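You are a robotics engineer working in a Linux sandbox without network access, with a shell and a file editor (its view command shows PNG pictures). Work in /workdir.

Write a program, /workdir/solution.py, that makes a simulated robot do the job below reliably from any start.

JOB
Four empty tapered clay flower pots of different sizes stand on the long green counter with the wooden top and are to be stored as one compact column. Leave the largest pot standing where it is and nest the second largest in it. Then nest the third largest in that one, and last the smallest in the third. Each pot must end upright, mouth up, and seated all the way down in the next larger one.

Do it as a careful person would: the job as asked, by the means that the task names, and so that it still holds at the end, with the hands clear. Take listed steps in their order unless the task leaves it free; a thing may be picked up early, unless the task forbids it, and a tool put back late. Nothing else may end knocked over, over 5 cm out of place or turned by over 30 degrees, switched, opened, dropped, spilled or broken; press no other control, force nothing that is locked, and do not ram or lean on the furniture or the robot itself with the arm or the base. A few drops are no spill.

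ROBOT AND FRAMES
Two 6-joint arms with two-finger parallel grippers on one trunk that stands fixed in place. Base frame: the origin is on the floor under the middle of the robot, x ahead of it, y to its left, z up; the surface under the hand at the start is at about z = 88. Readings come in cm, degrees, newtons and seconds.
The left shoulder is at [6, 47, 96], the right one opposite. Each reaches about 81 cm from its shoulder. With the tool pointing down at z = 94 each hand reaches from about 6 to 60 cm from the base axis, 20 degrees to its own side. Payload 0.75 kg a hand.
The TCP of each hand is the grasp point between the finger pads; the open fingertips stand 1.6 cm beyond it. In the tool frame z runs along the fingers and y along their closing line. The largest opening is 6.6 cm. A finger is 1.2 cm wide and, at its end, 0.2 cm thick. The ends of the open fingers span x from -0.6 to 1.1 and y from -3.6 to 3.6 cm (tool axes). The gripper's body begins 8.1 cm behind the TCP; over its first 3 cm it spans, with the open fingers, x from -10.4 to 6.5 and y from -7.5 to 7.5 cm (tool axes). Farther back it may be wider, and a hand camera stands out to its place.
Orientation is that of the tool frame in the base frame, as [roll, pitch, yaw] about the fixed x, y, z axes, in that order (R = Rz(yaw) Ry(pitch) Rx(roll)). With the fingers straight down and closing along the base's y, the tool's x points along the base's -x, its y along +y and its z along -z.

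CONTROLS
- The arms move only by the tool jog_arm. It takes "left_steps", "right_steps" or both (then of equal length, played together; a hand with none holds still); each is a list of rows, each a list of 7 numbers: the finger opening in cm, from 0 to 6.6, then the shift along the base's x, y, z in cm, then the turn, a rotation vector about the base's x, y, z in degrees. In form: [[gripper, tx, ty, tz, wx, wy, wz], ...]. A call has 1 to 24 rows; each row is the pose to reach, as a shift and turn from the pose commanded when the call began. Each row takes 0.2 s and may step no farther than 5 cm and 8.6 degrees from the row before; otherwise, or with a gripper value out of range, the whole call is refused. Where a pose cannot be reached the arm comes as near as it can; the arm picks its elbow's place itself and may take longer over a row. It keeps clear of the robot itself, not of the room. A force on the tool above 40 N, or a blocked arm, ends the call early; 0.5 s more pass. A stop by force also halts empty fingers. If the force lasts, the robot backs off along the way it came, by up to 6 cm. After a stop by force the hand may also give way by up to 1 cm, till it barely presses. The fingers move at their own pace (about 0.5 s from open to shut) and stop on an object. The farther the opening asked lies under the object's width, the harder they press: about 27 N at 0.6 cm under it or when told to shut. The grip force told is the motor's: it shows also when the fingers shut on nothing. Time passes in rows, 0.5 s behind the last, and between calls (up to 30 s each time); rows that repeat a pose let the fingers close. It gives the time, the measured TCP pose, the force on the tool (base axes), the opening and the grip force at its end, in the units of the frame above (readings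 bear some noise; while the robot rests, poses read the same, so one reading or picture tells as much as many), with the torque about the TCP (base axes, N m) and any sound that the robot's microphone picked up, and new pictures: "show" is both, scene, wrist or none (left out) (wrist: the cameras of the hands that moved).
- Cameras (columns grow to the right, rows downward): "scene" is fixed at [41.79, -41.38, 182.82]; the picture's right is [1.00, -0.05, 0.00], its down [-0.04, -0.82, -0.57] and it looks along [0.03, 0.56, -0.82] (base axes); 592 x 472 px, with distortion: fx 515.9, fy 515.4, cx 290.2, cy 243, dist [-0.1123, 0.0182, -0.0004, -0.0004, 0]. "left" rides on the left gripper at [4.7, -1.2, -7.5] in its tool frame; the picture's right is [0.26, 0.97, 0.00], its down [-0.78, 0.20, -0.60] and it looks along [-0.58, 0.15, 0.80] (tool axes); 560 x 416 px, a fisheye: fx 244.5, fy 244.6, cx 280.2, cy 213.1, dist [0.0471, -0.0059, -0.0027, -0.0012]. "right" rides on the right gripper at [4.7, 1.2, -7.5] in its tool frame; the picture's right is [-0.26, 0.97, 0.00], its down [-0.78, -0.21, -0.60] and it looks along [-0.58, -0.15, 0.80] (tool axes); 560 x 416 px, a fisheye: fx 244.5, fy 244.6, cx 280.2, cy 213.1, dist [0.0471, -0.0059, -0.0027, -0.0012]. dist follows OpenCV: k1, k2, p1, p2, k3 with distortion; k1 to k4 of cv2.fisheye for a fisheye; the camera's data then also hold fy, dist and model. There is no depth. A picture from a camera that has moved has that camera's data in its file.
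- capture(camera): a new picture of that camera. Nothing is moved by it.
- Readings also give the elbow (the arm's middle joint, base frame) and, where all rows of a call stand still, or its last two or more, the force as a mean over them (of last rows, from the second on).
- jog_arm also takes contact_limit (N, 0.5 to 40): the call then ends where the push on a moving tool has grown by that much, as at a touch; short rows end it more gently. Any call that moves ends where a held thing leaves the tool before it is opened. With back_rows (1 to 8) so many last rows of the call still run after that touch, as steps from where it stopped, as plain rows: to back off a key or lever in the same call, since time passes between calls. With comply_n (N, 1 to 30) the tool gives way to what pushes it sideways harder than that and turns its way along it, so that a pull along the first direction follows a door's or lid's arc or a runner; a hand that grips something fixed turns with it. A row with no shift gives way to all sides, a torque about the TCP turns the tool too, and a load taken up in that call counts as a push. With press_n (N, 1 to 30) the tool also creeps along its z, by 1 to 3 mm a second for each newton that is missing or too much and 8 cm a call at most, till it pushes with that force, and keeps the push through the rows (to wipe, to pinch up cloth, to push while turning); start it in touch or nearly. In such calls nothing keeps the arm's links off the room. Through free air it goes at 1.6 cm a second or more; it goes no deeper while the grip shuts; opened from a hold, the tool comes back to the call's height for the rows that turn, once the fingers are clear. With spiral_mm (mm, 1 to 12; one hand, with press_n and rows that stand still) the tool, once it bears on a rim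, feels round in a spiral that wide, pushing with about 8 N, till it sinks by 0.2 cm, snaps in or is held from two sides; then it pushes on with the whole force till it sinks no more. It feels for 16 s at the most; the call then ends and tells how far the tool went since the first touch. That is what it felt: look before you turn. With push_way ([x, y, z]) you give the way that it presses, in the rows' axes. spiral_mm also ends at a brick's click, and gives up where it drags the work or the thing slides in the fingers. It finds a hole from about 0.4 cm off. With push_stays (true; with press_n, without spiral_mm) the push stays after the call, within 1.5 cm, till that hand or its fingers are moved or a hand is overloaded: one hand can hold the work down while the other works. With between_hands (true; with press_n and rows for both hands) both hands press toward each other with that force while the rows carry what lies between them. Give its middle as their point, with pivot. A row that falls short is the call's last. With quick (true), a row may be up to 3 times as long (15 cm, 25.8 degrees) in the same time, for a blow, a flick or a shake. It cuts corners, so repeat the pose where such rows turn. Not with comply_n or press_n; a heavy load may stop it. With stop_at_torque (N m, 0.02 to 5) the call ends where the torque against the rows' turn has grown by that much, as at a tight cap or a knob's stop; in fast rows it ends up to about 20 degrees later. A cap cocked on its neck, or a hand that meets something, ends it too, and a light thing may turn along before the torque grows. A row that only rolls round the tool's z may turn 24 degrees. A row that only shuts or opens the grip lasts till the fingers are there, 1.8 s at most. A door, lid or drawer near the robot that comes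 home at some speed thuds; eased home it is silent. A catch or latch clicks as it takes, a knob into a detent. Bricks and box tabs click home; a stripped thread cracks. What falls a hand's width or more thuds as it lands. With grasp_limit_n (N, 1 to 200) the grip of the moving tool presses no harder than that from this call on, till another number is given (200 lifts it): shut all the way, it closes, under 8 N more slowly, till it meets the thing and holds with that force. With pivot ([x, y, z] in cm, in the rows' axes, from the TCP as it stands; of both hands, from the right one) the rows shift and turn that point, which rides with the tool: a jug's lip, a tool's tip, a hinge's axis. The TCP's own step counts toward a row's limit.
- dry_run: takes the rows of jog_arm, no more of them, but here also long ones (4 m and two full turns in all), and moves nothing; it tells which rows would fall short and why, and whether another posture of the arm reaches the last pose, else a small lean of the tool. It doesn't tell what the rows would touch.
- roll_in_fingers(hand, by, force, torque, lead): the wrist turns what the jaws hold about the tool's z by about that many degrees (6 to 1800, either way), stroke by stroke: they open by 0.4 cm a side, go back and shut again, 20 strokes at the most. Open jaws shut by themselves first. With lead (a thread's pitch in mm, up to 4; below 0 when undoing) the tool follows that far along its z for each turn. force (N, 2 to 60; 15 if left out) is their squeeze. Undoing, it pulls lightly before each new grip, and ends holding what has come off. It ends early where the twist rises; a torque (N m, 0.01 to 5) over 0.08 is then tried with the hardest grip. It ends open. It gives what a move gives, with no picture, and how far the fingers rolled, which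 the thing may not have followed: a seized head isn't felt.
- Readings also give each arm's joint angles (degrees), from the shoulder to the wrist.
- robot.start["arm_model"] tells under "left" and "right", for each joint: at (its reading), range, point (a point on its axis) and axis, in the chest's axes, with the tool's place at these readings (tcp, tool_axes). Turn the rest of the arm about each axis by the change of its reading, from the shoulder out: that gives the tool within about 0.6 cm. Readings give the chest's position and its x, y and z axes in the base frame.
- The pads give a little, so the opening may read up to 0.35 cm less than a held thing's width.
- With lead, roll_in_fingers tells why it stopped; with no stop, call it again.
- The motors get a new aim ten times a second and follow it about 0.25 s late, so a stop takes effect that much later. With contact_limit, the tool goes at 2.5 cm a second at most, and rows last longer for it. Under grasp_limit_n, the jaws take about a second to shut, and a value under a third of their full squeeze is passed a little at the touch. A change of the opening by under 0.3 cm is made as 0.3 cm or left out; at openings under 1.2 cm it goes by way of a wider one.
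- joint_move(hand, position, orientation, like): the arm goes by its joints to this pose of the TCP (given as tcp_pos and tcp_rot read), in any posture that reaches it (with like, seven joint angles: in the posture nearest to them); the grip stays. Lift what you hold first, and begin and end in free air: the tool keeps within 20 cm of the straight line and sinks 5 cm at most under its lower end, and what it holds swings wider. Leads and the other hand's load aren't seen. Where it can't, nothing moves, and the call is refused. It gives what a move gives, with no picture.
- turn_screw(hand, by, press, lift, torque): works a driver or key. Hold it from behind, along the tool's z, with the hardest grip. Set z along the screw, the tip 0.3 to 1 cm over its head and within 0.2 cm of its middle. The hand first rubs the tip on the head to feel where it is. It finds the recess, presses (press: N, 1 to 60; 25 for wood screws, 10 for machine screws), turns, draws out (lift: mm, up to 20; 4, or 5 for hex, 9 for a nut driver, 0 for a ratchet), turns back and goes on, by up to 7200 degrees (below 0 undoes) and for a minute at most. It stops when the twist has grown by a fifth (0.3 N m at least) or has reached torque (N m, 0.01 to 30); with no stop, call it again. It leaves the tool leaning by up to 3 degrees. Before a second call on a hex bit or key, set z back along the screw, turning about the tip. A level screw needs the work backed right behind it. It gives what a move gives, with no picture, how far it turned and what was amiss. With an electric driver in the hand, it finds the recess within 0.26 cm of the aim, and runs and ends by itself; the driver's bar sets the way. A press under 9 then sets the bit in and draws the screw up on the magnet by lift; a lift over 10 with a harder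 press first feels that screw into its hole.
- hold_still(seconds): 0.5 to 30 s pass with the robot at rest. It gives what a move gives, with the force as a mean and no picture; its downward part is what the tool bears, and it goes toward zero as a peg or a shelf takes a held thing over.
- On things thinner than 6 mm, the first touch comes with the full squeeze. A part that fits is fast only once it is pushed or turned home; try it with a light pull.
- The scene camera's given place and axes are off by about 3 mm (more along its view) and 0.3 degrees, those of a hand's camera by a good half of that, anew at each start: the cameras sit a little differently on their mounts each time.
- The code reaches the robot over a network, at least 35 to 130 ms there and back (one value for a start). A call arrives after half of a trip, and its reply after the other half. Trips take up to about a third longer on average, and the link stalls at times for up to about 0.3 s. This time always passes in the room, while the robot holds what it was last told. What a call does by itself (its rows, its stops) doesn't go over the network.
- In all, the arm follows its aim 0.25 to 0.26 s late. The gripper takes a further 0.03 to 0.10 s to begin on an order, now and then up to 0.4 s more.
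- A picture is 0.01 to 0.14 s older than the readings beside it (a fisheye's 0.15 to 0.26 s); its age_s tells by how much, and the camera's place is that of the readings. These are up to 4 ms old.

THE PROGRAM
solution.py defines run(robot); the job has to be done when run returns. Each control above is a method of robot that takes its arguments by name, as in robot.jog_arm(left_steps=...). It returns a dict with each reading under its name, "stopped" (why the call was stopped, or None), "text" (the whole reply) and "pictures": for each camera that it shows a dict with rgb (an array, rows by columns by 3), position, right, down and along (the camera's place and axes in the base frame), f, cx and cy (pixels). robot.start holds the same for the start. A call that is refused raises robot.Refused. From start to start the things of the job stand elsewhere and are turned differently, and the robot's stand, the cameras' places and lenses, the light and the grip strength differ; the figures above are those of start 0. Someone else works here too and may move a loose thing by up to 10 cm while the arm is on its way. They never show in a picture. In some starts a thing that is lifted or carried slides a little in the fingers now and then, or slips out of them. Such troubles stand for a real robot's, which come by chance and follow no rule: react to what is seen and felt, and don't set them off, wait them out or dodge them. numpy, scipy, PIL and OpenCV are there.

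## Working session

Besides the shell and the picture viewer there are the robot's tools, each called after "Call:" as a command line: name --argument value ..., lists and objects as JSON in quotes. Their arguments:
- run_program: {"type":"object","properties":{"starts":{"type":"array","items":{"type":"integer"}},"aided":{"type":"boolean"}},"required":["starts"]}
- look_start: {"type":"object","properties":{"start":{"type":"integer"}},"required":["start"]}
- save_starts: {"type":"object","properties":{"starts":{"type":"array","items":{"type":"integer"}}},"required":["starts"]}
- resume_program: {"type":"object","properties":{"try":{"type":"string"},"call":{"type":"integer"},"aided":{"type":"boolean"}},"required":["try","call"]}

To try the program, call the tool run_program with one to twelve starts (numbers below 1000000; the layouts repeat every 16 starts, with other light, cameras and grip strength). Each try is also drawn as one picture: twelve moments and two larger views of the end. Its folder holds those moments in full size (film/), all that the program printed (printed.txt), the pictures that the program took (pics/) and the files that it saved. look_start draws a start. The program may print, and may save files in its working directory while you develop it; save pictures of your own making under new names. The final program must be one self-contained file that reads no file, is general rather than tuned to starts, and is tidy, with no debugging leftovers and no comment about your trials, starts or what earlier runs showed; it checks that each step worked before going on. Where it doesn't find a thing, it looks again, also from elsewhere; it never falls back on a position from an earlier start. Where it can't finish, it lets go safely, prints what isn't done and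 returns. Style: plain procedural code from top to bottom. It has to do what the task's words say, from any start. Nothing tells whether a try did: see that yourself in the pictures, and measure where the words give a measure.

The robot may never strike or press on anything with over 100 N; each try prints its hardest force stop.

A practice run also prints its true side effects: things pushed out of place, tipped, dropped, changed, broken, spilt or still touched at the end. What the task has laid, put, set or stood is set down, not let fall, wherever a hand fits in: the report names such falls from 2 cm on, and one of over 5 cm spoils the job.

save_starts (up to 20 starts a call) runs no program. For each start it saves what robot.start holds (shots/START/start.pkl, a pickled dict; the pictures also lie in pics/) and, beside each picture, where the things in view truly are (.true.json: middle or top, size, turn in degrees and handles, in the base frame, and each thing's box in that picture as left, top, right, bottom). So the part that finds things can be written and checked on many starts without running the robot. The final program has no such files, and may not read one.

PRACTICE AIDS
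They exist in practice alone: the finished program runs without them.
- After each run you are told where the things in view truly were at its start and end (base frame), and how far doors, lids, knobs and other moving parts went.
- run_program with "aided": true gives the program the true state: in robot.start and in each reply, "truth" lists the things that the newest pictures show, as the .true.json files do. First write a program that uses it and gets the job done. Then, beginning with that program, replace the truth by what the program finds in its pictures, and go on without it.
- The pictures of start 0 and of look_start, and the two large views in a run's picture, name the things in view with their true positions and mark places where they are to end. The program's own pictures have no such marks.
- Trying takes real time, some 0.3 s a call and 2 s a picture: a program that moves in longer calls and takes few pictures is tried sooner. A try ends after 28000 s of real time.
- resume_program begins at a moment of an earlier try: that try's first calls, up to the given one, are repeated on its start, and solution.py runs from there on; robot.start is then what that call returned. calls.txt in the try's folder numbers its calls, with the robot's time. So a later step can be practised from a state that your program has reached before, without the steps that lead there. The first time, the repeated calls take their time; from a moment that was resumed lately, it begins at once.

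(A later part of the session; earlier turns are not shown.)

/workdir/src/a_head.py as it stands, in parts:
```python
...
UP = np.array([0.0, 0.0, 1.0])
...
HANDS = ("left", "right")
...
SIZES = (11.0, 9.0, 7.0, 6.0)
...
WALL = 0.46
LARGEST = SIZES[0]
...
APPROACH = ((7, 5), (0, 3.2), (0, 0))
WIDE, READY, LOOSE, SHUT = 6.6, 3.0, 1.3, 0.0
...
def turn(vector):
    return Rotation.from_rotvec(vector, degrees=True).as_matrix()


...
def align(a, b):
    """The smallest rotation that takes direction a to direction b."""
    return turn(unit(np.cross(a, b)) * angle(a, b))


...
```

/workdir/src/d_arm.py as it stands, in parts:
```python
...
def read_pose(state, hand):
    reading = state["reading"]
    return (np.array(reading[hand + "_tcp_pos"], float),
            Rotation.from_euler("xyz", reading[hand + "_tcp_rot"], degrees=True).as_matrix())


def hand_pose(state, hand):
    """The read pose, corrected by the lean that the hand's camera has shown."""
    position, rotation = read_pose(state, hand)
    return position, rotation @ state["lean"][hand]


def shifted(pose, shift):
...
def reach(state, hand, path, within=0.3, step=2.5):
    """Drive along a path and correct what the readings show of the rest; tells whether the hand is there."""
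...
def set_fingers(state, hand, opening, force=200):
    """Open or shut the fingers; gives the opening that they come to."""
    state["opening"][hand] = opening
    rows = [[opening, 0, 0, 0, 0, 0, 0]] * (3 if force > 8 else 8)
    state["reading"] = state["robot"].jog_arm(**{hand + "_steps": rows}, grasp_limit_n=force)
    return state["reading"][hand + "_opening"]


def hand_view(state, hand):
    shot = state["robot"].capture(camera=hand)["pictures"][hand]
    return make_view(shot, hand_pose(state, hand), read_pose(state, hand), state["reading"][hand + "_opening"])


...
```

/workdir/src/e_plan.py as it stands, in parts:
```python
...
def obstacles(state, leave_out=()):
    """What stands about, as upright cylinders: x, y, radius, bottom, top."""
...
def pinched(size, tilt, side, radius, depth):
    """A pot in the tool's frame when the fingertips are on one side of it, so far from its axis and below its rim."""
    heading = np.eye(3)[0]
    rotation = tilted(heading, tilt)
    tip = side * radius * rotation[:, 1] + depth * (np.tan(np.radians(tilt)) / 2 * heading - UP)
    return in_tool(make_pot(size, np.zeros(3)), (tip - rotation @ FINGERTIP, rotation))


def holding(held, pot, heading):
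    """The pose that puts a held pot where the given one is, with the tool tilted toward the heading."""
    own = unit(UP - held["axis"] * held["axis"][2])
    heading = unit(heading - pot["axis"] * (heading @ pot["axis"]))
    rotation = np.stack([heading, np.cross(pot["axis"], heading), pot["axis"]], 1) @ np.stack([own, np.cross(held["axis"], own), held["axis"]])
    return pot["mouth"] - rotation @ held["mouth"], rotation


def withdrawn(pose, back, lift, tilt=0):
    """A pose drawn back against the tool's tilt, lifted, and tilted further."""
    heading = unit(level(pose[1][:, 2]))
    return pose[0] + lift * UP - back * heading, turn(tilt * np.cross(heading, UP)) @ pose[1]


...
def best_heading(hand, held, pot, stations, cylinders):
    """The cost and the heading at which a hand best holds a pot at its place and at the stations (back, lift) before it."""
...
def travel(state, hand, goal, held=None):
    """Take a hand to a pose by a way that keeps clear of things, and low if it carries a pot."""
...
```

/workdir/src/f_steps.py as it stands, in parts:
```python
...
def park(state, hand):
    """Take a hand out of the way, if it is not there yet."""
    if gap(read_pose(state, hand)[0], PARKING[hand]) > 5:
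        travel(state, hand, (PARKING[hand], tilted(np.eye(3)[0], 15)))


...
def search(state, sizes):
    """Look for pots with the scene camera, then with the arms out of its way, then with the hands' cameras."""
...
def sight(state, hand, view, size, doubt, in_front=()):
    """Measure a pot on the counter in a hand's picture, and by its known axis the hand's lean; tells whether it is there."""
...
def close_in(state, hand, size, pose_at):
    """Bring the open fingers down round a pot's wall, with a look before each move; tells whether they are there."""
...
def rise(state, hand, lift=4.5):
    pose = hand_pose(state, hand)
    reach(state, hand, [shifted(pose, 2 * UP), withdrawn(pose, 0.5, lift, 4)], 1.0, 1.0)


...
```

```bash
cd /workdir; cat src/e_plan.py; cat src/f_steps.py
```

```text
# ---------------------------------------------------------------- planning

def obstacles(state, leave_out=()):
    """What stands about, as upright cylinders: x, y, radius, bottom, top."""
    rows = list(state["fixtures"])
    for size, pot in state["pots"].items():
        if size not in leave_out:
            hull = np.vstack([ring(pot, 1, 0), ring(pot, FOOT_WIDTH, HEIGHT)])
            middle = hull.mean(0)
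            rows.append([*middle[:2], np.linalg.norm(level(hull - middle), axis=1).max(), 0, hull[:, 2].max()])
    return np.array(rows).reshape(-1, 5)


def clearance(positions, rotations, cylinders, held=None):
    """The least distance of the hand, and of the pot in it, from the cylinders, for many poses."""
    spheres = HAND
    if held is not None:
        spheres = np.vstack([HAND] + [[*(held["mouth"] - depth * held["size"] * held["axis"]), radius * held["size"]]
                                      for depth, radius in ((0.15, 0.52), (0.55, 0.42))])
    middles = (positions[..., None, :] + spheres[:, :3] @ np.swapaxes(rotations, -1, -2))[..., None, :]
    aside = np.linalg.norm(middles[..., :2] - cylinders[:, :2], axis=-1) - cylinders[:, 2]
    above = np.maximum(middles[..., 2] - cylinders[:, 4], cylinders[:, 3] - middles[..., 2])
    distance = np.hypot(np.maximum(aside, 0), np.maximum(above, 0)) + np.minimum(np.maximum(aside, above), 0)
    return (distance - spheres[:, 3:]).min((-1, -2), initial=99)


def strain(hand, positions, rotations):
    """A cost for poses that stretch the arm out or bring a joint near its end."""
    joints, stretch = joints_of(hand, positions.reshape(-1, 3), rotations.reshape(-1, 3, 3))
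    beyond = np.maximum(np.maximum(JOINT_RANGE[:, 0] - joints, joints - JOINT_RANGE[:, 1]), 0).sum(1)
    cost = 100 * np.maximum(stretch - FULL_STRETCH, 0) + 0.5 * np.maximum(stretch - 54.5, 0) ** 2 + 10 * beyond
    return (cost + (joints[:, 3] / 50) ** 2).reshape(positions.shape[:-1])


def crowding(distance):
    return 1.5 * np.maximum(3.5 - distance, 0) ** 2 + 40 * np.maximum(0.7 - distance, 0)


def pinched(size, tilt, side, radius, depth):
    """A pot in the tool's frame when the fingertips are on one side of it, so far from its axis and below its rim."""
    heading = np.eye(3)[0]
    rotation = tilted(heading, tilt)
    tip = side * radius * rotation[:, 1] + depth * (np.tan(np.radians(tilt)) / 2 * heading - UP)
    return in_tool(make_pot(size, np.zeros(3)), (tip - rotation @ FINGERTIP, rotation))


def holding(held, pot, heading):
    """The pose that puts a held pot where the given one is, with the tool tilted toward the heading."""
    own = unit(UP - held["axis"] * held["axis"][2])
    heading = unit(heading - pot["axis"] * (heading @ pot["axis"]))
    rotation = np.stack([heading, np.cross(pot["axis"], heading), pot["axis"]], 1) @ np.stack([own, np.cross(held["axis"], own), held["axis"]])
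    return pot["mouth"] - rotation @ held["mouth"], rotation


def withdrawn(pose, back, lift, tilt=0):
    """A pose drawn back against the tool's tilt, lifted, and tilted further."""
    heading = unit(level(pose[1][:, 2]))
    return pose[0] + lift * UP - back * heading, turn(tilt * np.cross(heading, UP)) @ pose[1]


def awkwardness(hand, poses, stations, cylinders):
    """For each pose a cost of taking the hand there through the stations (back, lift, tilt)."""
    stops = [[withdrawn(pose, *station) for station in stations] for pose in poses]
    positions, rotations = (np.array([[stop[k] for stop in row] for row in stops]) for k in (0, 1))
    over_counter = clearance(positions, rotations, np.array([[0, 0, 999, 0, COUNTER]])).min(1)
    return (strain(hand, positions, rotations).max(1) + crowding(clearance(positions, rotations, cylinders).min(1))
            + 40 * np.maximum(1 - over_counter, 0))


def best_heading(hand, held, pot, stations, cylinders):
    """The cost and the heading at which a hand best holds a pot at its place and at the stations (back, lift) before it."""
    first, second = across(pot["axis"])
    headings = [np.cos(phase) * first + np.sin(phase) * second for phase in np.radians(np.arange(0, 360, 6))]
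    if pot["axis"][2] > 0.8:
        headings = [heading for heading in headings if heading @ unit(level(pot["mouth"] - SHOULDER[hand])) > 0.4]
    costs = awkwardness(hand, [holding(held, pot, heading) for heading in headings], stations, cylinders)
    return costs.min(), headings[np.argmin(costs)]


def in_column(state, size, rises=CAUGHT):
    """A pot in the middle of the column, with its rim so far above that of the next larger one."""
    rim = state["rims"][SIZES[SIZES.index(size) - 1]] + rises[size]
    return make_pot(size, state["pots"][LARGEST]["mouth"] + rim * UP)


def entry(state, size):
    """The stations of a pot that goes into the column: foot first over the rim, through the mouth, and near its seat."""
    top = 2.4 + HEIGHT * size + (state["pots"][LARGEST]["mouth"] - in_column(state, size)["mouth"])[2]
    return (1.1, top, 11), (0.5, top - 4.2, 5), (0, 2.6, 0)


def fingers(opening):
    """Points of both fingers in the tool's frame."""
    return np.vstack([finger_points(side, opening, np.arange(FINGERTIP[2], -5, -0.15)) for side in (-1, 1)]).reshape(-1, 3)


def finger_room(state, pose, opening):
    """How far a hand must rise from a pose for its fingers to clear the rims of the column."""
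    points = pose[0] + fingers(opening) @ pose[1].T - state["pots"][LARGEST]["mouth"]
    radii = np.linalg.norm(level(points), axis=1)
    return max(np.max(rim - points[np.abs(radii - (size - WALL) / 2) < WALL / 2, 2], initial=-9) for size, rim in state["rims"].items())


def best_move(state, pot, goal, nesting):
    """The hand, grip and headings that best take a pot to a goal, with their cost."""
    size, moves = pot["size"], []
    around_pot, around_goal = obstacles(state, [size]), obstacles(state, [size, LARGEST] if nesting else [size])
    for hand in HANDS:
        if max(gap(pot["mouth"], SHOULDER[hand]), gap(goal["mouth"], SHOULDER[hand])) > 79:
            continue
        for tilt in range(21, 72, 3):
            for side in (-1, 1):
                held = pinched(size, tilt, side, (size - WALL) / 2, PINCH_DEPTH[size])
                pick_cost, pick_heading = best_heading(hand, held, pot, APPROACH, around_pot)
                put_cost, put_heading = best_heading(hand, held, goal, entry(state, size) if nesting else APPROACH, around_goal)
                tilt_cost = 0.35 * tilt + 1.5 * max(tilt - 48, 0) if nesting else 0.15 * tilt
                moves.append({"cost": pick_cost + put_cost + tilt_cost, "hand": hand, "held": held, "side": side, "tilt": tilt,
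                              "pick_heading": pick_heading, "put_heading": put_heading, "goal": goal, "nesting": nesting})
    return min(moves, key=lambda move: move["cost"], default={"cost": np.inf})


def plan_move(state, size):
    """The next move of a pot: into the column, or to a free place from which that goes better."""
    pot, goal = state["pots"][size], in_column(state, size)
    move = best_move(state, pot, goal, True) if pot["axis"][2] > 0.8 else {"cost": np.inf}
    if move["cost"] < 26:
        return move
    places = grid(np.arange(32, 57, 2.0), np.arange(-24, 17, 2.0), [COUNTER])
    cylinders = obstacles(state, [size])
    room = (np.linalg.norm(places[:, None, :2] - cylinders[:, :2], axis=-1) - cylinders[:, 2]).min(1) - size / 2
    placer = min(HANDS, key=lambda hand: gap(goal["mouth"], SHOULDER[hand]))
    far = [np.maximum(np.linalg.norm(level(places - SHOULDER[hand]), axis=1) - (62 if hand == placer else 68), 0) for hand in HANDS]
    merit = np.minimum(room, 8) - sum(far) - 0.1 * np.linalg.norm(level(places - pot["mouth"]), axis=1)
    best = move["cost"]
    for index in peaks(merit, places, 6.0, 3):
        stop = standing(size, places[index])
        first = best_move(state, pot, stop, False)
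        cost = first["cost"] + best_move(state, stop, goal, True)["cost"] + 3 + crowding(room[index] - 1)
        if cost < best:
            best, move = cost, first
    return move if move["cost"] < 90 else None


def plan_nudge(state, hand, size, way):
    """The tool's rotation, and its first and last place from the column's mouth, for a push in a caught pot about that way."""
    pot, column, options = in_column(state, size), state["pots"][LARGEST]["mouth"], []
    outward = unit(level(column - SHOULDER[hand]))
    for tilt, aside in grid(np.arange(10, 61, 4), span(36, 12)):
        rotation = tilted(turn(aside * UP) @ outward, tilt)
        points = fingers(SHUT) @ rotation.T
        sunk = points[points[:, 2] < points[:, 2].min() + NUDGE_DEPTH]
        position = pot["mouth"] - level(sunk.mean(0)) - sunk[:, 2].max() * UP
        spots = level(sunk - sunk.mean(0))
        for astray in span(90, 15):
            push = turn(astray * UP) @ way
            free = np.min(np.sqrt(np.maximum((size / 2 - WALL) ** 2 - (spots @ np.cross(UP, push)) ** 2, 0)) - spots @ push)
            first, last = (position + distance * push for distance in (max(free - 1.2, 0), free + NUDGE_BEYOND))
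            options.append((0.1 * tilt + 0.03 * abs(aside) + 0.004 * astray ** 2, rotation, first, last))
    costs = awkwardness(hand, [(last, rotation) for _, rotation, _, last in options], [(0, 0), (0, 3)], obstacles(state, [LARGEST]))
    costs += [cost + 40 * max(finger_room(state, (last, rotation), SHUT) + 0.1, 0) for cost, rotation, _, last in options]
    _, rotation, first, last = options[np.argmin(costs)]
    return rotation, first - column, last - column


def travel(state, hand, goal, held=None):
    """Take a hand to a pose by a way that keeps clear of things, and low if it carries a pot."""
    start, cylinders = hand_pose(state, hand), obstacles(state)
    spin, lowest = turn_between(start[1], goal[1]), min(start[0][2], goal[0][2])
    dice, best = np.random.default_rng(0), start[0] + np.outer([1 / 3, 2 / 3], goal[0] - start[0])
    shares = np.arange(1, 9)[:, None] / 8
    for spread in (9, 5, 2):
        vias = best + spread * dice.normal(size=(150, 2, 3)) * dice.random((150, 1, 1))
        vias[0] = best
        if spread == 9:
            vias[1:7] = [[start[0] + lift * UP, level(goal[0]) + (start[0][2] + lift) * UP] for lift in range(2, 14, 2)]
        vias[..., 2] = np.maximum(vias[..., 2], lowest)
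        corners = np.concatenate([np.tile(start[0], (150, 1, 1)), vias, np.tile(goal[0], (150, 1, 1))], 1)
        positions = (corners[:, :-1, None] + shares * np.diff(corners, axis=1)[:, :, None]).reshape(150, -1, 3)
        steps = np.repeat(np.linalg.norm(np.diff(corners, axis=1), axis=-1) + 0.01, 8, 1) / 8
        progress = np.cumsum(steps, 1) / steps.sum(1, keepdims=True)
        rotations = turn(progress.reshape(-1, 1) * spin).reshape(150, -1, 3, 3) @ start[1]
        distance = clearance(positions, rotations, cylinders, held)
        height = 0 if held is None else 0.25 * (positions[..., 2] - lowest)
        costs = ((1 + height + crowding(distance) + 0.3 * strain(hand, positions, rotations)) * steps).sum(1)
        index = np.argmin(costs)
        best = vias[index]
    if distance[index].min() < min(clearance(*start, cylinders, held) - 0.3, 0):
        return False
    return reach(state, hand, [(positions[index, k], rotations[index, k]) for k in (7, 15, 23)], 0.8, 3.0 if held is None else 2.0)


# ---------------------------------------------------------------- looking

def park(state, hand):
    """Take a hand out of the way, if it is not there yet."""
    if gap(read_pose(state, hand)[0], PARKING[hand]) > 5:
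        travel(state, hand, (PARKING[hand], tilted(np.eye(3)[0], 15)))


def look_from(state, hand, position, heading, tilt):
    """A picture of the hand's camera from a pose, with the other hand parked and the fingers wide apart."""
    park(state, HANDS[hand == "left"])
    set_fingers(state, hand, WIDE)
    travel(state, hand, (np.array(position, float), tilted(unit(np.array(heading, float)), tilt)))
    return hand_view(state, hand)


def survey_fixtures(state):
    """Find the wall mill and its glass, near which a pot may stand."""
    position, best = [46, -25, 116], 0.33
    for _ in range(3):
        view = look_from(state, "right", position, [1, 0, 0], 65)
        mill, score = find_mill(view)
        if score > best:
            glass, glass_score = find_glass(view, mill)
            beneath = [*glass[:2], 4, 0, 97] if glass_score > 0.3 else [*mill[:2], 7, 0, 97]
            best, state["fixtures"] = score, np.vstack([MILL + [*mill[:2], 0, 0, 0], beneath])
        if best > 0.5:
            return
        position = [np.clip(mill[0] - 29, 40, 50), np.clip(mill[1] - 3, -45, -12), 116]


def search(state, sizes):
    """Look for pots with the scene camera, then with the arms out of its way, then with the hands' cameras."""
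    stations = [("scene",), ("parked",), ("right", [30, -25, 118], [1, 0.4, 0], 10), ("left", [30, 15, 118], [1, -0.5, 0], 10),
                ("right", [42, -28, 114], [1, 0, 0], 20), ("right", [24, -10, 118], [1, 1, 0], 0)]
    for station in stations:
        missing = [size for size in sizes if size not in state["pots"]]
        if not missing:
            return True
        if station[0] == "parked":
            for hand in HANDS:
                park(state, hand)
        view = look_from(state, *station) if station[0] in HANDS else scene_view(state)
        for size, pot in standing_pots(view, missing).items():
            state["pots"][size] = standing(size, pot["mouth"])
    return all(size in state["pots"] for size in sizes)


def sight(state, hand, view, size, doubt, in_front=()):
    """Measure a pot on the counter in a hand's picture, and by its known axis the hand's lean; tells whether it is there."""
    pot = state["pots"][size]
    fit = refit(view, pot, (doubt, min(doubt, 1.5)), 3 + doubt, open_to(view, in_front))
    if fit["match"] < 0.55 or fit["support"] < 18 or angle(fit["axis"], pot["axis"]) > 3 + 2.5 * doubt:
        return False
    trust = np.clip(fit["support"] / 100, 0, 0.8)
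    position, rotation = hand_pose(state, hand)
    correction = align(fit["axis"], trust * pot["axis"] + (1 - trust) * fit["axis"])
    state["lean"][hand] = state["lean"][hand] @ rotation.T @ correction @ rotation
    mouth = position + correction @ (fit["mouth"] - position)
    if in_front and doubt < 2:
        mouth[2] = (mouth[2] + 2 * pot["mouth"][2]) / 3
    state["pots"][size] = make_pot(size, mouth, pot["axis"])
    return True


def follow(state, hand, view):
    """Measure how the pot sits in the fingers now; tells whether it is seen there."""
    if state["reading"][hand + "_opening"] < 0.22:
        state["held"] = None
        return False
    pose = hand_pose(state, hand)
    expected = carried(state["held"], pose)
    mask = open_against(view, expected, state["pots"][LARGEST])
    if gap(expected["mouth"], state["pots"][LARGEST]["mouth"]) < 4:
        return fit_pot(view, expected, expected, (0.01, 0.01, 0.1), mask, (4,))["match"] > 0.45
    for doubt, lean in ((0.5, 6), (1.5, 16)):
        fit = refit(view, expected, (doubt, doubt), lean, mask)
        if fit["match"] > 0.6:
            state["held"] = in_tool(fit, pose)
            return True
    return False


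def look_into_column(state, hand, size):
    """Where a pot's rim lies in the column, from the middle of the largest one's mouth; None if it is not seen there."""
    for back in (0, 3, -2):
        mouth = state["pots"][LARGEST]["mouth"]
        heading = unit(level(mouth - SHOULDER[hand]))
        rotations = [tilted(turn(aside * UP) @ heading, tilt) for tilt in range(15, 61, 5) for aside in span(30, 15)]
        poses = [(mouth - rotation @ [3, 0, 9 + back], rotation) for rotation in rotations]
        costs = awkwardness(hand, poses, [(0, 0)], obstacles(state, [LARGEST])) + [10 * pose[1][2, 2] for pose in poses]
        travel(state, hand, poses[np.argmin(costs)])
        view = hand_view(state, hand)
        mask = open_to(view)
        column = refit(view, state["pots"][LARGEST], (1.5, 1.0), 4, mask)
        rim = find_rim(view, mask, column, state["rims"], size)
        if column["match"] > 0.55 and rim["match"] > 0.55:
            sight(state, hand, view, LARGEST, 1.5)
            return align(column["axis"], UP) @ (rim["mouth"] - column["mouth"])
    return None


# ---------------------------------------------------------------- the steps

def close_in(state, hand, size, pose_at):
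    """Bring the open fingers down round a pot's wall, with a look before each move; tells whether they are there."""
    planned, there = state["pots"][size], False
    for station, doubt in zip(APPROACH[1:], (3.5, 1.4)):
        if not sight(state, hand, hand_view(state, hand), size, doubt):
            del state["pots"][size]
            return False
        if gap(state["pots"][size]["mouth"], planned["mouth"]) > 3.5:
            return False
        there = reach(state, hand, [withdrawn(pose_at(), *station)], step=1.2)
    for _ in range(3):
        if not sight(state, hand, hand_view(state, hand), size, 0.7):
            return False
        miss = pose_at()[0] - hand_pose(state, hand)[0]
        if abs(miss[2]) < 0.15 and np.linalg.norm(miss) < 0.35:
            break
        there = reach(state, hand, [pose_at()], 0.15, 1.0)
    return there


def rise(state, hand, lift=4.5):
    pose = hand_pose(state, hand)
    reach(state, hand, [shifted(pose, 2 * UP), withdrawn(pose, 0.5, lift, 4)], 1.0, 1.0)


def pick(state, move):
    """Pinch a pot's collar and lift it; tells whether the hand holds it."""
    hand, size = move["hand"], move["held"]["size"]
    park(state, HANDS[hand == "left"])
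    set_fingers(state, hand, READY)

    def pinch():
        return holding(move["held"], state["pots"][size], move["pick_heading"])

    travel(state, hand, withdrawn(pinch(), *APPROACH[0]))
    if not close_in(state, hand, size, pinch) or not 0.22 < set_fingers(state, hand, SHUT) < 1.4:
        set_fingers(state, hand, READY)
        rise(state, hand)
        return False
    state["origin"] = state["pots"].pop(size)
    state["held"] = in_tool(state["origin"], hand_pose(state, hand))
    reach(state, hand, [shifted(hand_pose(state, hand), 2.2 * UP)], 0.8, 0.8)
    follow(state, hand, hand_view(state, hand))
    return state["held"] is not None


def let_go(state, hand):
    """Loosen the fingers and draw them up from the pot."""
    set_fingers(state, hand, LOOSE)
    state["held"] = None
    rise(state, hand)


def set_down(state, hand, goal):
    """Stand the held pot on the counter."""
    size = goal["size"]
    heading = best_heading(hand, state["held"], goal, APPROACH, obstacles(state))[1]
    travel(state, hand, shifted(holding(state["held"], goal, heading), 2.2 * UP), state["held"])
    follow(state, hand, hand_view(state, hand))
    if state["held"]:
        pose = holding(state["held"], goal, heading)
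        reach(state, hand, [shifted(pose, 0.8 * UP)], 0.4, 1.0)
        touch(state, hand, [shifted(pose, -0.5 * UP)], 0.4)
        state["pots"][size] = standing(size, carried(state["held"], hand_pose(state, hand))["mouth"])
        let_go(state, hand)


def lower_into_column(state, move):
    """Carry the held pot to the column, lower it as far as the fingers go and let it go."""
    hand, side, size, heading = move["hand"], move["side"], state["held"]["size"], move["put_heading"]
    stations = entry(state, size)

    def seat():
        return holding(state["held"], in_column(state, size), heading)

    def check(doubt):
        view = hand_view(state, hand)
        follow(state, hand, view)
        return state["held"] and sight(state, hand, view, LARGEST, doubt, [carried(state["held"], hand_pose(state, hand))])

    aside = -side * unit(level(seat()[1][:, 1]))
    travel(state, hand, shifted(withdrawn(seat(), 9, stations[0][1], 5), (3 + size / 2) * aside), state["held"])
    if not check(3.5):
        return
    reach(state, hand, [withdrawn(seat(), *stations[0])], 0.4, 1.2)
    for before, station in zip(stations, stations[1:]):
        check(1.4)
        if state["held"] is None:
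            return
        reach(state, hand, [withdrawn(seat(), *before), withdrawn(seat(), *station)], 0.3, 1.0)
    check(0.8)
    if state["held"] is None:
        return
    pose = shifted(seat(), -SHORT_OF_MIDDLE * heading)
    touch(state, hand, [shifted(pose, max(finger_room(state, pose, LOOSE), 0) * UP)], 0.4)
    let_go(state, hand)


def nudge(state, hand, size, way):
    """Push a caught pot from inside across the middle of the column, so that its collar slips off the edge."""
    rotation, first, last = plan_nudge(state, hand, size, way)

    def pose(place=first):
        return state["pots"][LARGEST]["mouth"] + place, rotation

    set_fingers(state, hand, SHUT)
    travel(state, hand, withdrawn(pose(), 2, 4))
    if close_in(state, hand, LARGEST, pose):
        touch(state, hand, [pose(last)], 0.25)
        touch(state, hand, [pose()], 0.6)
    rise(state, hand)


def settle(state, hand, size):
    """Work a pot that is in the column down to its seat; tells whether it is in the column."""
    outer = state["rims"][SIZES[SIZES.index(size) - 1]]
    for tries_left in range(3, -1, -1):
        if not search(state, [LARGEST]):
            return False
        set_fingers(state, hand, READY)
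        rim = look_into_column(state, hand, size)
        if rim is None:
            return False
        if rim[2] - outer < (SEATED[size] + CAUGHT[size]) / 2:
            state["rims"][size] = outer + SEATED[size]
            return True
        if tries_left:
            nudge(state, hand, size, unit(0.15 * unit(level(state["pots"][LARGEST]["mouth"] - SHOULDER[hand])) - level(rim)))
    print(f"Not done: the pot of {size:.0f} cm is in the column, but not all the way down.")
    state["rims"][size] = outer + CAUGHT[size]
    return True


def nest(state, size):
    """Bring one pot into the column, trying anew after whatever goes wrong; tells whether it is there."""
    for _ in range(8):
        if not search(state, [LARGEST, size]):
            return False
        move = plan_move(state, size)
        if move is None:
            return False
        if not pick(state, move):
            continue
        if not move["nesting"]:
            set_down(state, move["hand"], move["goal"])
            continue
        lower_into_column(state, move)
        if state["held"] is not None:
            set_down(state, move["hand"], state["origin"])
        elif settle(state, move["hand"], size):
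            return True
    return False


def run(robot):
    state = {"robot": robot, "reading": robot.start, "pots": {}, "rims": {LARGEST: 0.0}, "held": None, "fixtures": np.zeros((0, 5)),
             "aim": {}, "lean": {hand: np.eye(3) for hand in HANDS}, "opening": {hand: WIDE for hand in HANDS}}
    search(state, SIZES)
    survey_fixtures(state)
    for index, size in enumerate(SIZES[1:], 1):
        if not nest(state, size):
            print("Not done: the pots of", ", ".join(f"{rest:.0f} cm" for rest in SIZES[index:]), "are not nested.")
            break
    for hand in HANDS:
        park(state, hand)
```

```bash
cd /workdir; cat dev/x_debug.py; cat dev/tr.sh dev/seg.sh dev/calls.py; ls runs runs/014*; cat src/c_mill.py
```

```text
import pickle as _pickle, sys as _sys, traceback as _tb, time as _time
_LOG=[]; _ST={}; _TXT=[]
def _p(*a): _TXT.append(' '.join(str(x) for x in a))
def _f(v,n=1): return '['+' '.join(f'{x:.{n}f}' for x in v)+']'
def _where():
    f=_sys._getframe(2); o=[]
    while f and len(o)<3:
        if not f.f_code.co_name.startswith('_') : o.append(f.f_code.co_name)
        f=f.f_back
    return '<'.join(o)
def _truth(T):
    o=''
    for t in sorted([t for t in T or [] if t['name']=='clay pot' and 'centre' in t],key=lambda t:-t['size'][0]): o+=f" {t['size'][0]:.0f}:{_f(t['centre'])}t{t.get('tilt')}y{t['yaw']:.0f}"
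    return o
def _rel(D):
    P={round(t['size'][0]):t for t in _ST['robot'].truth or [] if t['name']=='clay pot' and 'centre' in t}
    if 11 not in P or D not in P: return ''
    d=np.array(P[D]['centre'])-P[11]['centre']+(.45*D-4.95)*UP
    return f" true {_f(d)} col {_f(P[11]['centre'][:2])}y{P[11]['yaw']:.0f} t{P[D]['tilt']} dyaw {(P[D]['yaw']-P[11]['yaw']+11.25)%22.5-11.25:.0f}"
class _Robot:
    def __init__(s,r): s.r=r; s.start=r.start; s.Refused=r.Refused; s.n=0; s.truth=None
    def __getattr__(s,name):
        def call(**k):
            o=getattr(s.r,name)(**k); s.n+=1; s.truth=o.get('truth') or s.truth
            if name!='capture':
                h='left' if 'left_steps' in k else 'right'
                _LOG.append(('call',s.n,name,k,{a:b for a,b in o.items() if a not in('pictures','truth')}))
                if o['stopped'] or 'out of reach' in o['text']: _p(f'#{s.n} STOP',o['stopped'],'|',o['text'][o['text'].find('chest axes'):].split('\n',1)[-1][:160].replace('\n',' '),_where())
            return o
        return call
_mv=make_view
def make_view(shot,*a):
    v=_mv(shot,*a); v['id']=len(_LOG); r=_ST['robot']
    _LOG.append(('view',r.n,{k:x for k,x in shot.items()},a,r.truth,_where())); _p(f"#{r.n} view {v['id']} {_where()}",f'tcp {_f(a[0][0])} open {a[2]}' if a else '',_truth(r.truth)); return v
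_rf=refit
def refit(view,pot,doubt,lean,mask,rim_only=False):
    t=_time.time(); f=_rf(view,pot,doubt,lean,mask,rim_only)
    _LOG.append(('fit',view['id'],pot,doubt,lean,np.packbits(mask>0),rim_only,f,_where()))
    _p(f"     fit {pot['size']:.0f} {_where()} at {_f(f['mouth'],2)} d {_f(f['mouth']-pot['mouth'],2)} ax {_f(np.degrees(f['axis'][:2]))} m {f['match']:.2f} n {f['support']:.0f} {_time.time()-t:.1f}s"); return f
def _wrap(name,show):
    g=globals()[name]
    def _w(*a,**k):
        o=g(*a,**k); m=show(o,*a,**k)
        if m: _p(f"#{_ST['robot'].n} {name}:",m)
        return o
    globals()[name]=_w
_wrap('plan_move',lambda m,s,D:'none' if m is None else f"{D} {m['hand']} t{m['tilt']} s{m['side']} c{m['cost']:.0f} nest {m['nesting']} goal {_f(m['goal']['mouth'])}")
_wrap('find_mill',lambda o,v:f'{_f(o[0])} {o[1]:.2f}')
_wrap('find_glass',lambda o,v,m:f'{_f(o[0][:2])} {o[1]:.2f}')
_wrap('standing_pots',lambda o,*a:' '.join(f"{D:.0f}:{_f(p['mouth'][:2])}{p['score']:.2f}" for D,p in o.items()) or 'none')
_fr=finger_room
_wrap('finger_room',lambda o,s,p,w:f'{o:.2f}' if w>1 else '')
_wrap('look_into_column',lambda o,s,h,D:f'{D} '+('none' if o is None else _f(o,2))+_rel(D))
_az=lambda w:f'{np.degrees(np.arctan2(w[1],w[0])):.0f}'
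_wrap('plan_nudge',lambda o,s,h,D,w:f"way {_az(w)} push {_az(o[2]-o[1])} heading {_az(o[0][:,2])} tilt {angle(-UP,o[0][:,2]):.0f} room {_fr(s,(s['pots'][11]['mouth']+o[2],o[0]),0):.1f}")
_wrap('touch',lambda o,s,h,path,*a:f"miss {_f(hand_pose(s,h)[0]-path[-1][0])} F {_f(s['reading'][h+'_contact_force'],0)} {_where()}")
_wrap('follow',lambda o,*a:'' if o else 'False')
_wrap('sight',lambda o,*a:'' if o else 'False')
_wrap('reach',lambda o,s,h,path,*a,**k:'' if o else f"failed miss {_f(hand_pose(s,h)[0]-path[-1][0])} {_where()}")
_wrap('travel',lambda o,*a:'' if o else 'failed')
_wrap('set_fingers',lambda o,s,h,w,f=200:f"{w} f{f} -> {s['reading'][h+'_opening']} lean {_f(turn_between(np.eye(3),s['lean'][h]))}" if w<2 else '')
for _n in ('pick','close_in','settle','nest'): _wrap(_n,lambda o,*a:str(o))
_run=run
def run(robot):
    _ST['robot']=_Robot(robot)
    try: _run(_ST['robot'])
    except Exception: print(_tb.format_exc()[-600:]); _p(_tb.format_exc())
    finally:
        for e in _LOG:
            if e[0]=='view': e[2]['rgb']=cv2.imencode('.png',e[2]['rgb'])[1]
        _pickle.dump(_LOG,open('log.pkl','wb')); open('trace.txt','w').write('\n'.join(_TXT)+'\n')
#!/bin/bash
for r in "$@"; do echo "== $r"; grep -v ' view ' /workdir/runs/$r/trace.txt | grep -E "STOP|failed|False|none|plan_move|look_into_column:|plan_nudge|touch:|Error|finger_room" | cut -c1-170; done
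#!/bin/bash
# seg.sh RUN from to
awk -v a=$2 -v b=$3 '/^#/{n=substr($1,2)+0} n>=a&&n<=b' /workdir/runs/$1/trace.txt | sed -E 's/hand_view<//; s/<lower_into_column|<nest|<run|<settle|<squeeze_home//g' | cut -c1-${4:-150}
import pickle,sys,numpy as np
np.set_printoptions(suppress=True,precision=1,linewidth=220)
L=pickle.load(open(f'/workdir/runs/{sys.argv[1]}/log.pkl','rb')); a,b=int(sys.argv[2]),int(sys.argv[3])
for e in L:
    if e[0]=='call' and a<=e[1]<=b:
        k,o=e[3],e[4]; h='left' if 'left_steps' in k else 'right'; rows=k.get(h+'_steps')
        print(e[1],e[2],h[0],len(rows) if rows else '',np.array(rows[-1]) if rows else '','->',np.array(o[h+'_tcp_pos']),np.array(o[h+'_tcp_rot']),'F',np.array(o[h+'_contact_force']),'J',np.array(o[h+'_joint angles']),o[h+'_opening'],o['stopped'] or '')
        if len(sys.argv)>4: print('    ',o['text'][o['text'].find('chest axes'):][60:])
runs:
002_start0
003_start0
004_start8
005_start1
005_start23
005_start8
007_start0
007_start10
007_start13
007_start15
007_start2
007_start26
007_start3
007_start4
007_start5
007_start6
007_start7
007_start9
008_start0
008_start8
009_start0
009_start13
009_start3
009_start8
010_start8
011_start13
011_start3
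011_start6
011_start8
012_start8
013_start8
014_start13
014_start3
014_start6
014_start8

runs/014_start13:
calls.txt
film
film.png
log.pkl
pics
printed.txt
solution.py
trace.txt

runs/014_start3:
calls.txt
film
film.png
log.pkl
pics
printed.txt
solution.py
trace.txt

runs/014_start6:
calls.txt
film
film.png
log.pkl
pics
printed.txt
solution.py
trace.txt

runs/014_start8:
calls.txt
film
film.png
log.pkl
pics
printed.txt
solution.py
trace.txt


# ---------------------------------------------------------------- the coffee mill and its glass

def contrast(view, colour, full, high, low, places):
    """How much a colour map is higher at some points of a thing than at others, for many places of it: at best 1.

    A place is x, y and the turn (a rotation vector) by which the camera's view is off.
    """
    mask, values = open_to(view), []
    for offsets in (high, low):
        points = offsets + level(places[:, :3])[:, None]
        pixels = project(view, points + np.cross(np.radians(places[:, None, 2:]), points - view["eye"]))
        values.append((sample(view[colour], pixels), sample(mask, pixels, 0)))
    usable = values[0][1] * values[1][1]
    return (np.tanh((values[0][0] - values[1][0]) / full) * usable).sum(1) / (0.6 * usable.sum(1) + 0.4 * len(high))


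def score_mill(view, places, slack):
    """Match the edges of the mill's dark body, bright hub, wooden knob and board, and the foot of the wall."""
    def disc(x, y, radius):
        return [x, y, CRANK_HEIGHT] + radius * np.array([[0, np.cos(a), np.sin(a)] for a in np.arange(12) * np.pi / 6])

    def board(grow):
        return np.vstack([grid([13.3], [-6.4 - grow, 6.4 + grow], np.arange(92, 114, 3.0)), grid([13.3], span(4, 2), [90.2 - grow])])

    def wall(rise):
        return grid([14.3], span(20, 4), [COUNTER + rise])

    near = 0.6 * slack
    return (contrast(view, "light", 0.7, disc(-1, 0, 3.3 + near), disc(-1, 0, 3.3 - near), places)
            + contrast(view, "light", 0.7, disc(-4.9, 0, 1 - near), disc(-4.9, 0, 1 + near), places) / 2
            + contrast(view, "tint", 0.4, disc(-7.4, -7.5, 1.4 - near), disc(-7.4, -7.5, 1.4 + near), places)
            + contrast(view, "tint", 0.4, board(-slack), board(slack), places) * 1.5
            + contrast(view, "tint", 0.4, wall(-slack), wall(slack), places)) / 5


def find_mill(view):
    """The place of the wall mill, with the turn by which the view is off, and how well it matches."""
    places = grid(np.arange(62, 90, 4.0), np.arange(-55, 5, 1.2), [0], span(6, 1.5), [0])
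    scores = score_mill(view, places, 1.5)
    dice = np.random.default_rng(0)
    for slack, spread in ((1.3, 1.0), (1.1, 0.8), (0.9, 0.5), (0.7, 0.35), (0.6, 0.25), (0.5, 0.15), (0.4, 0.1), (0.4, 0.05)):
        best = places[np.argsort(-scores)[:12]]
        steps = spread * dice.normal(size=(1800, 5)) * [3, 0.8, 2.5, 1.2, 3]
        steps[:, 1] -= np.radians(steps[:, 4]) * (best[0, 0] - view["eye"][0])
        steps[:, 1] += steps[:, 0] * (best[0, 1] - view["eye"][1]) / (best[0, 0] - view["eye"][0])
        places = np.vstack([best, np.tile(best, (150, 1)) + steps])
        scores = score_mill(view, places, slack) - 0.0005 * np.sum(places[:, 2:] ** 2, 1)
    return places[np.argmax(scores)], scores.max()


def find_glass(view, mill):
    """The place under the mill where a glass dulls the wood's colour."""
    toward = unit(level(view["eye"] - mill[:3]))
    sides = np.cross(UP, toward) * np.array([[-1], [1]] * 3)
    spokes = np.vstack([sides, unit(toward + 0.6 * sides[:2]), toward])
    rise = np.array([1, 1, 3, 3, 5, 5, 0, 0, 0])[:, None]
    middles, radii, slack = (COUNTER + rise) * UP, 2.9 + 0.11 * rise, np.where(rise > 0, 0.6, 1.2)
    places = mill + grid(span(9, 0.5), span(10, 0.5), [0], [0], [0])
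    scores = contrast(view, "tint", 0.5, middles + (radii + slack) * spokes, middles + (radii - slack) * spokes, places)
    return places[np.argmax(scores)], scores.max()
```

```bash
cd /workdir; python dev/calls.py 014_start13 130 140 t | cut -c1-330; dev/seg.sh 014_start13 128 140
```

```text
130 jog_arm r 5 [ 0.  -0.2 -0.2  0.8  0.8 -0.9 -0.3] -> [ 48.5 -15.  100.9] [-174.2   18.9 -141.4] F [8.8 8.6 3.7] J [39.3 22.   0.  71.5 -6.5 67.8  3. ] 0.0 
     0]]
132 jog_arm r 8 [ 0.  -1.  -1.  -4.5 -2.4 -2.1 -0.1] -> [ 47.5 -16.   97.8] [-170.7   21.1 -140. ] F [-2.9 -2.6  2.8] J [ 40.3  18.7   0.   83.4 -11.1  57.3   6.3] 0.0 
     001, 1.0]]
133 jog_arm r 6 [ 0.  -0.   0.  -1.4 -1.2  1.7 -0.3] -> [ 47.7 -15.7  97.3] [-170.8   19.9 -140.1] F [ 4.9  5.7 12.5] J [ 40.5  20.4   0.   81.5 -11.   58.8   6.3] 0.0 
     01, 0.0001, 1.0]]
135 jog_arm r 24 [  0.  -21.1 -50.4  25.    4.4  -1.9  -0.1] -> [ 26.7 -67.1 121.1] [-175.    23.2 -142.5] F [ 4.4 -9.  10.4] J [-60.4 -11.3   0.   76.2  25.4 111.1 -86.8] 0.0 
     0]]
136 jog_arm r 12 [  0.   21.1  50.3 -18.2  -1.1  -0.4   0.1] -> [ 47.3 -16.3 102.8] [-172.6   21.7 -141.5] F [-12.4 -10.6  -6.4] J [39.6 16.4  0.  77.1 -8.6 65.2  4.6] 0.0 
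     0]]
137 jog_arm r 6 [ 0.   0.1  0.2 -1.   0.8 -1.9  0.7] -> [ 47.6 -15.8 101.4] [-171.6   23.3 -140.2] F [-2.2 -1.8 -1.2] J [40.  16.7  0.  80.  -9.7 60.5  5. ] 0.0 
     0]]
138 jog_arm r 3 [3. 0. 0. 0. 0. 0. 0.] -> [ 47.6 -15.8 101.4] [-171.7   23.3 -140.2] F [1.6 1.9 1.5] J [40.  16.7  0.  80.  -9.7 60.5  5. ] 3.0 
     0]]
139 jog_arm r 24 [  3.  -13.  -31.7  20.4  -4.7   5.5  -0.2] -> [ 26.6 -64.9 129.8] [-170.1   19.6 -140.1] F [ -5.    8.6 -18.6] J [-55.5  -5.3   0.   48.5  25.1 125.5 -77. ] 3.0 
     0]]
#128 view 182 close_in<nudge tcp [47.0 -16.4 102.0] open 0.0  11:[48.2 -14.6 92.9]t0y15 9:[48.2 -14.6 92.9]t0y-30 7:[48.2 -14.6 92.6]t0y105 6:[48.2 -1
     fit 11 sight<close_in<nudge at [48.34 -15.38 97.77] d [-0.08 -0.06 -0.13] ax [-7.1 3.0] m 0.88 n 62 0.1s
#131 view 186 close_in<nudge tcp [48.5 -15.0 100.9] open 0.0  11:[48.2 -14.6 92.9]t0y15 9:[48.2 -14.6 92.9]t0y-30 7:[48.2 -14.6 92.6]t0y105 6:[48.2 -1
     fit 11 sight<close_in<nudge at [47.22 -16.43 96.38] d [-0.79 -1.20 -1.34] ax [-2.9 3.6] m 0.72 n 71 0.2s
#133 reach: failed miss [0.3 0.3 0.9] close_in<nudge
#134 view 190 close_in<nudge tcp [47.7 -15.7 97.3] open 0.0  11:[48.2 -14.7 93.0]t0y14 9:[48.2 -14.7 92.9]t0y-31 7:[48.2 -14.6 92.6]t1y104 6:[48.3 -14
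     fit 11 sight<close_in<nudge at [47.33 -16.41 96.53] d [0.27 -0.18 0.16] ax [-1.0 1.2] m 0.43 n 32 0.2s
#134 sight: False
#134 close_in: False
#139 STOP None | chest axes: [[1.0, 0.0, 0.0], [0.0, 1.0, 0.0], [0.0, 0.0, 1.0]] drive<reach<travel
#139 reach: failed miss [-20.9 -49.0 23.9] travel<look_into_column
#139 travel: failed
#140 view 197 look_into_column tcp [26.6 -64.9 129.8] open 3.0  9:[48.2 -14.7 92.9]t0y-31 7:[48.2 -14.6 92.6]t0y104 6:[48.2 -14.6 93.9]t1y-31
     fit 11 look_into_column at [47.03 -16.23 96.36] d [-0.02 0.00 -0.00] ax [0.0 -0.0] m 0.05 n 1 0.2s
     fit 6 find_rim<look_into_column at [47.03 -16.23 93.94] d [0.00 0.00 0.00] ax [0.0 -0.0] m 0.00 n 0 0.1s
     fit 6 find_rim<look_into_column at [47.03 -16.23 95.14] d [0.00 0.00 0.00] ax [0.0 -0.0] m 0.00 n 0 0.1s
```

```bash
cd /workdir; cat dev/t_phase.py; cat dev/x_inside.py; cat runs/014_start13/calls.txt | head -30; cat build.py
```

```text
import pickle,sys,glob,numpy as np
rows=set(); pin=[]
for f in sorted(glob.glob('/workdir/runs/*/log.pkl')):
    r=f.split('/')[-2]
    if r<'008': continue
    try: L=pickle.load(open(f,'rb'))
    except Exception: continue
    if not isinstance(L,list): continue
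    for i,e in enumerate(L):
        if e[0]=='view' and e[4]:
            P={round(t['size'][0]):t for t in e[4] if t['name']=='clay pot' and 'centre' in t}
            if 'look_into' in e[5] or 'search' in e[5] or 'squeeze' in e[5] or 'nudge' in e[5]:
              for D,O in ((9,11),(7,9),(6,7)):
                if D in P and O in P and np.hypot(*(np.array(P[D]['centre'])-P[O]['centre'])[:2])<1:
                    rows.add((D,abs(round((P[D]['yaw']-P[O]['yaw']+22.5)%45-22.5)),round(P[D]['centre'][2]+.45*D-P[O]['centre'][2]-.45*O,1),r[:3]+r[9:]))
            if e[5].startswith('hand_view<pick') and e[3]:
                R=e[3][1][1]; az=np.degrees(np.arctan2(R[1,1],R[0,1]))
                for D,t in P.items():
                    if t['centre'][2]-.45*D>89 and np.hypot(*(np.array(t['centre'])-e[3][0][0])[:2])<6: pin.append((r[:3]+r[9:],D,e[3][2],round((t['yaw']-az+22.5)%45-22.5)))
for D in (9,7,6):
    print(D,' '.join(f'{a}:{z}' for a,z in sorted({(r[1],r[2]) for r in rows if r[0]==D})))
print(pin)
def _t(robot,size):
    for cam in ('right','scene'):
        for t in robot.capture(camera=cam).get('truth') or []:
            if t['name']=='clay pot' and 'centre' in t and abs(t['size'][0]-size)<.1: return f"{t['centre']} t{t['tilt']}"
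def run(robot):
    state = {"robot": robot, "reading": robot.start, "pots": {}, "held": None, "rims":{11.:0},
             "fixtures": np.zeros((0, 5)), "lean": {hand: np.eye(3) for hand in HANDS}, "opening": {hand: WIDE for hand in HANDS}}
    search(state, SIZES); hand='right'
    for size,tilts,depth in ((7.,(10,30,45),1.5),(9.,(20,45),1.8)):
      for tilt in tilts:
        p=state['pots'][size]; h=unit(level(p['mouth']-SHOULDER[hand]))
        R=tilted(h,tilt)
        def pose():
            tip=state['pots'][size]['mouth']+depth*(np.tan(np.radians(tilt))*h-UP)
            return tip-R@FINGERTIP,R
        set_fingers(state,hand,1.3); travel(state,hand,withdrawn(pose(),5,7))
        for st,db in ((3.5,3),(0,1.4),(0,.7)):
            sight(state,hand,hand_view(state,hand),size,db); reach(state,hand,[withdrawn(pose(),0,st)],.15,1)
        w=set_fingers(state,hand,6.6,12); w=set_fingers(state,hand,6.6,12)
        print(size,tilt,'open',w,state['reading']['right_grip_force'],_t(robot,size))
        P=hand_pose(state,hand)
        ok=reach(state,hand,[shifted(P,2*UP)],.3,.8); print('  lifted',ok,state['reading']['stopped'],state['reading']['right_opening'],_t(robot,size))
        state['reading']=robot.hold_still(seconds=15); print('  15 s',state['reading']['right_opening'],_t(robot,size))
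        reach(state,hand,[shifted(P,2*UP+[0,2,0]),shifted(P,2*UP+[0,-2,0]),shifted(P,2*UP)],.3,2.5); print('  moved',state['reading']['right_opening'],_t(robot,size))
        reach(state,hand,[P],.3,.8); set_fingers(state,hand,1.3); rise(state,hand,6)
1 0.1 s capture
2 1.4 s jog_arm
3 5.9 s jog_arm
4 6.0 s capture
5 7.5 s jog_arm
6 10.7 s jog_arm
7 12.3 s jog_arm
8 13.9 s jog_arm
9 13.9 s capture
10 16.4 s jog_arm
11 21.5 s jog_arm
12 23.1 s jog_arm
13 23.2 s capture
14 26.3 s jog_arm
15 27.9 s jog_arm
16 29.5 s jog_arm
17 29.6 s capture
18 31.6 s jog_arm
19 31.7 s capture
20 33.4 s jog_arm
21 35.0 s jog_arm
22 36.6 s jog_arm
23 36.7 s capture
24 38.4 s jog_arm
25 40.0 s jog_arm
26 41.5 s jog_arm
27 41.6 s capture
28 43.1 s jog_arm
29 45.1 s jog_arm
30 45.2 s capture
import glob,sys
src=''.join(open(f).read() for f in sorted(glob.glob('/workdir/src/[a-y]_*.py')))
for extra in sys.argv[1:]: src+='\n\n'+open(extra).read()
compile(src,'solution.py','exec')
open('/workdir/solution.py','w').write(src); print(len(src.splitlines()),'lines')
```

```bash
cd /workdir; cat dev/ed.py; python - <<'E'
import sys; sys.path.insert(0,'dev')
s=open('src/f_steps.py').read()
s=s.replace('''    position, rotation = hand_pose(state, hand)
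    correction = align(fit["axis"], trust * pot["axis"] + (1 - trust) * fit["axis"])
    state["lean"][hand] = state["lean"][hand] @ rotation.T @ correction @ rotation
''','''    position, rotation = read_pose(state, hand)
    correction = align(fit["axis"], trust * pot["axis"] + (1 - trust) * fit["axis"])
    state["lean"][hand] = rotation.T @ correction @ rotation @ state["lean"][hand]
''')
open('src/f_steps.py','w').write(s)
E
cat > dev/x_feel.py <<'E'
def _t(robot,hand,size=11):
    for cam in (hand,'scene'):
        for t in robot.capture(camera=cam).get('truth') or []:
            if t['name']=='clay pot' and 'centre' in t and abs(t['size'][0]-size)<.1: return t
def run(robot):
    state = {"robot": robot, "reading": robot.start, "pots": {}, "rims": {LARGEST: 0.0}, "held": None, "fixtures": np.zeros((0, 5)),
             "aim": {}, "lean": {hand: np.eye(3) for hand in HANDS}, "opening": {hand: WIDE for hand in HANDS}}
    search(state, SIZES); pot=state['pots'][11.]
    best=None
    for hand in HANDS:
        for tilt in range(21,60,3):
            for side in (-1,1):
                held=pinched(11.,tilt,side,(11-WALL)/2,1.2)
                c,h=best_heading(hand,held,pot,APPROACH,obstacles(state,[11.])); c+=.35*tilt
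                if best is None or c<best[0]: best=c,hand,tilt,side,h
    c,hand,tilt,side,h=best; tilt+=3; held=pinched(11.,tilt,side,(11-WALL)/2,1.2)
    print(hand,tilt,side,round(c))
    park(state,HANDS[hand=='left']); set_fingers(state,hand,READY)
    H=[turn(-20*UP)@h]
    def pinch(): return holding(held,state['pots'][11.],H[0])
    travel(state,hand,withdrawn(pinch(),*APPROACH[0])); print(close_in(state,hand,11.,pinch))
    t0=_t(robot,hand)
    for force,offs in ((1.5,(-20,-12,-4,4,12,20)),(4,(20,12,4,-4,-12,-20))):
      for a in offs:
        H[0]=turn(a*UP)@h
        reach(state,hand,[pinch()],.15,1.0); sight(state,hand,hand_view(state,hand),11.,.7); reach(state,hand,[pinch()],.15,1.0)
        w=set_fingers(state,hand,SHUT,force); f=state['reading'][hand+'_grip_force']; t=_t(robot,hand)
        R=read_pose(state,hand)[1]; az=np.degrees(np.arctan2(R[1,1],R[0,1]))
        print(f"F{force} a{a} w {w} f {f} ph {(t['yaw']-az)%45-22.5:.0f} yaw {t['yaw']-t0['yaw']:.0f} d {np.round(np.array(t['centre'])-t0['centre'],1)}")
        set_fingers(state,hand,READY)
    rise(state,hand)
E
python build.py dev/x_feel.py
```

```text
def sub(p,*pairs):
    p='/workdir/'+p; s=open(p).read()
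    for a,b in pairs:
        assert s.count(a)>=1,a
        s=s.replace(a,b)
    open(p,'w').write(s)
1086 lines
```

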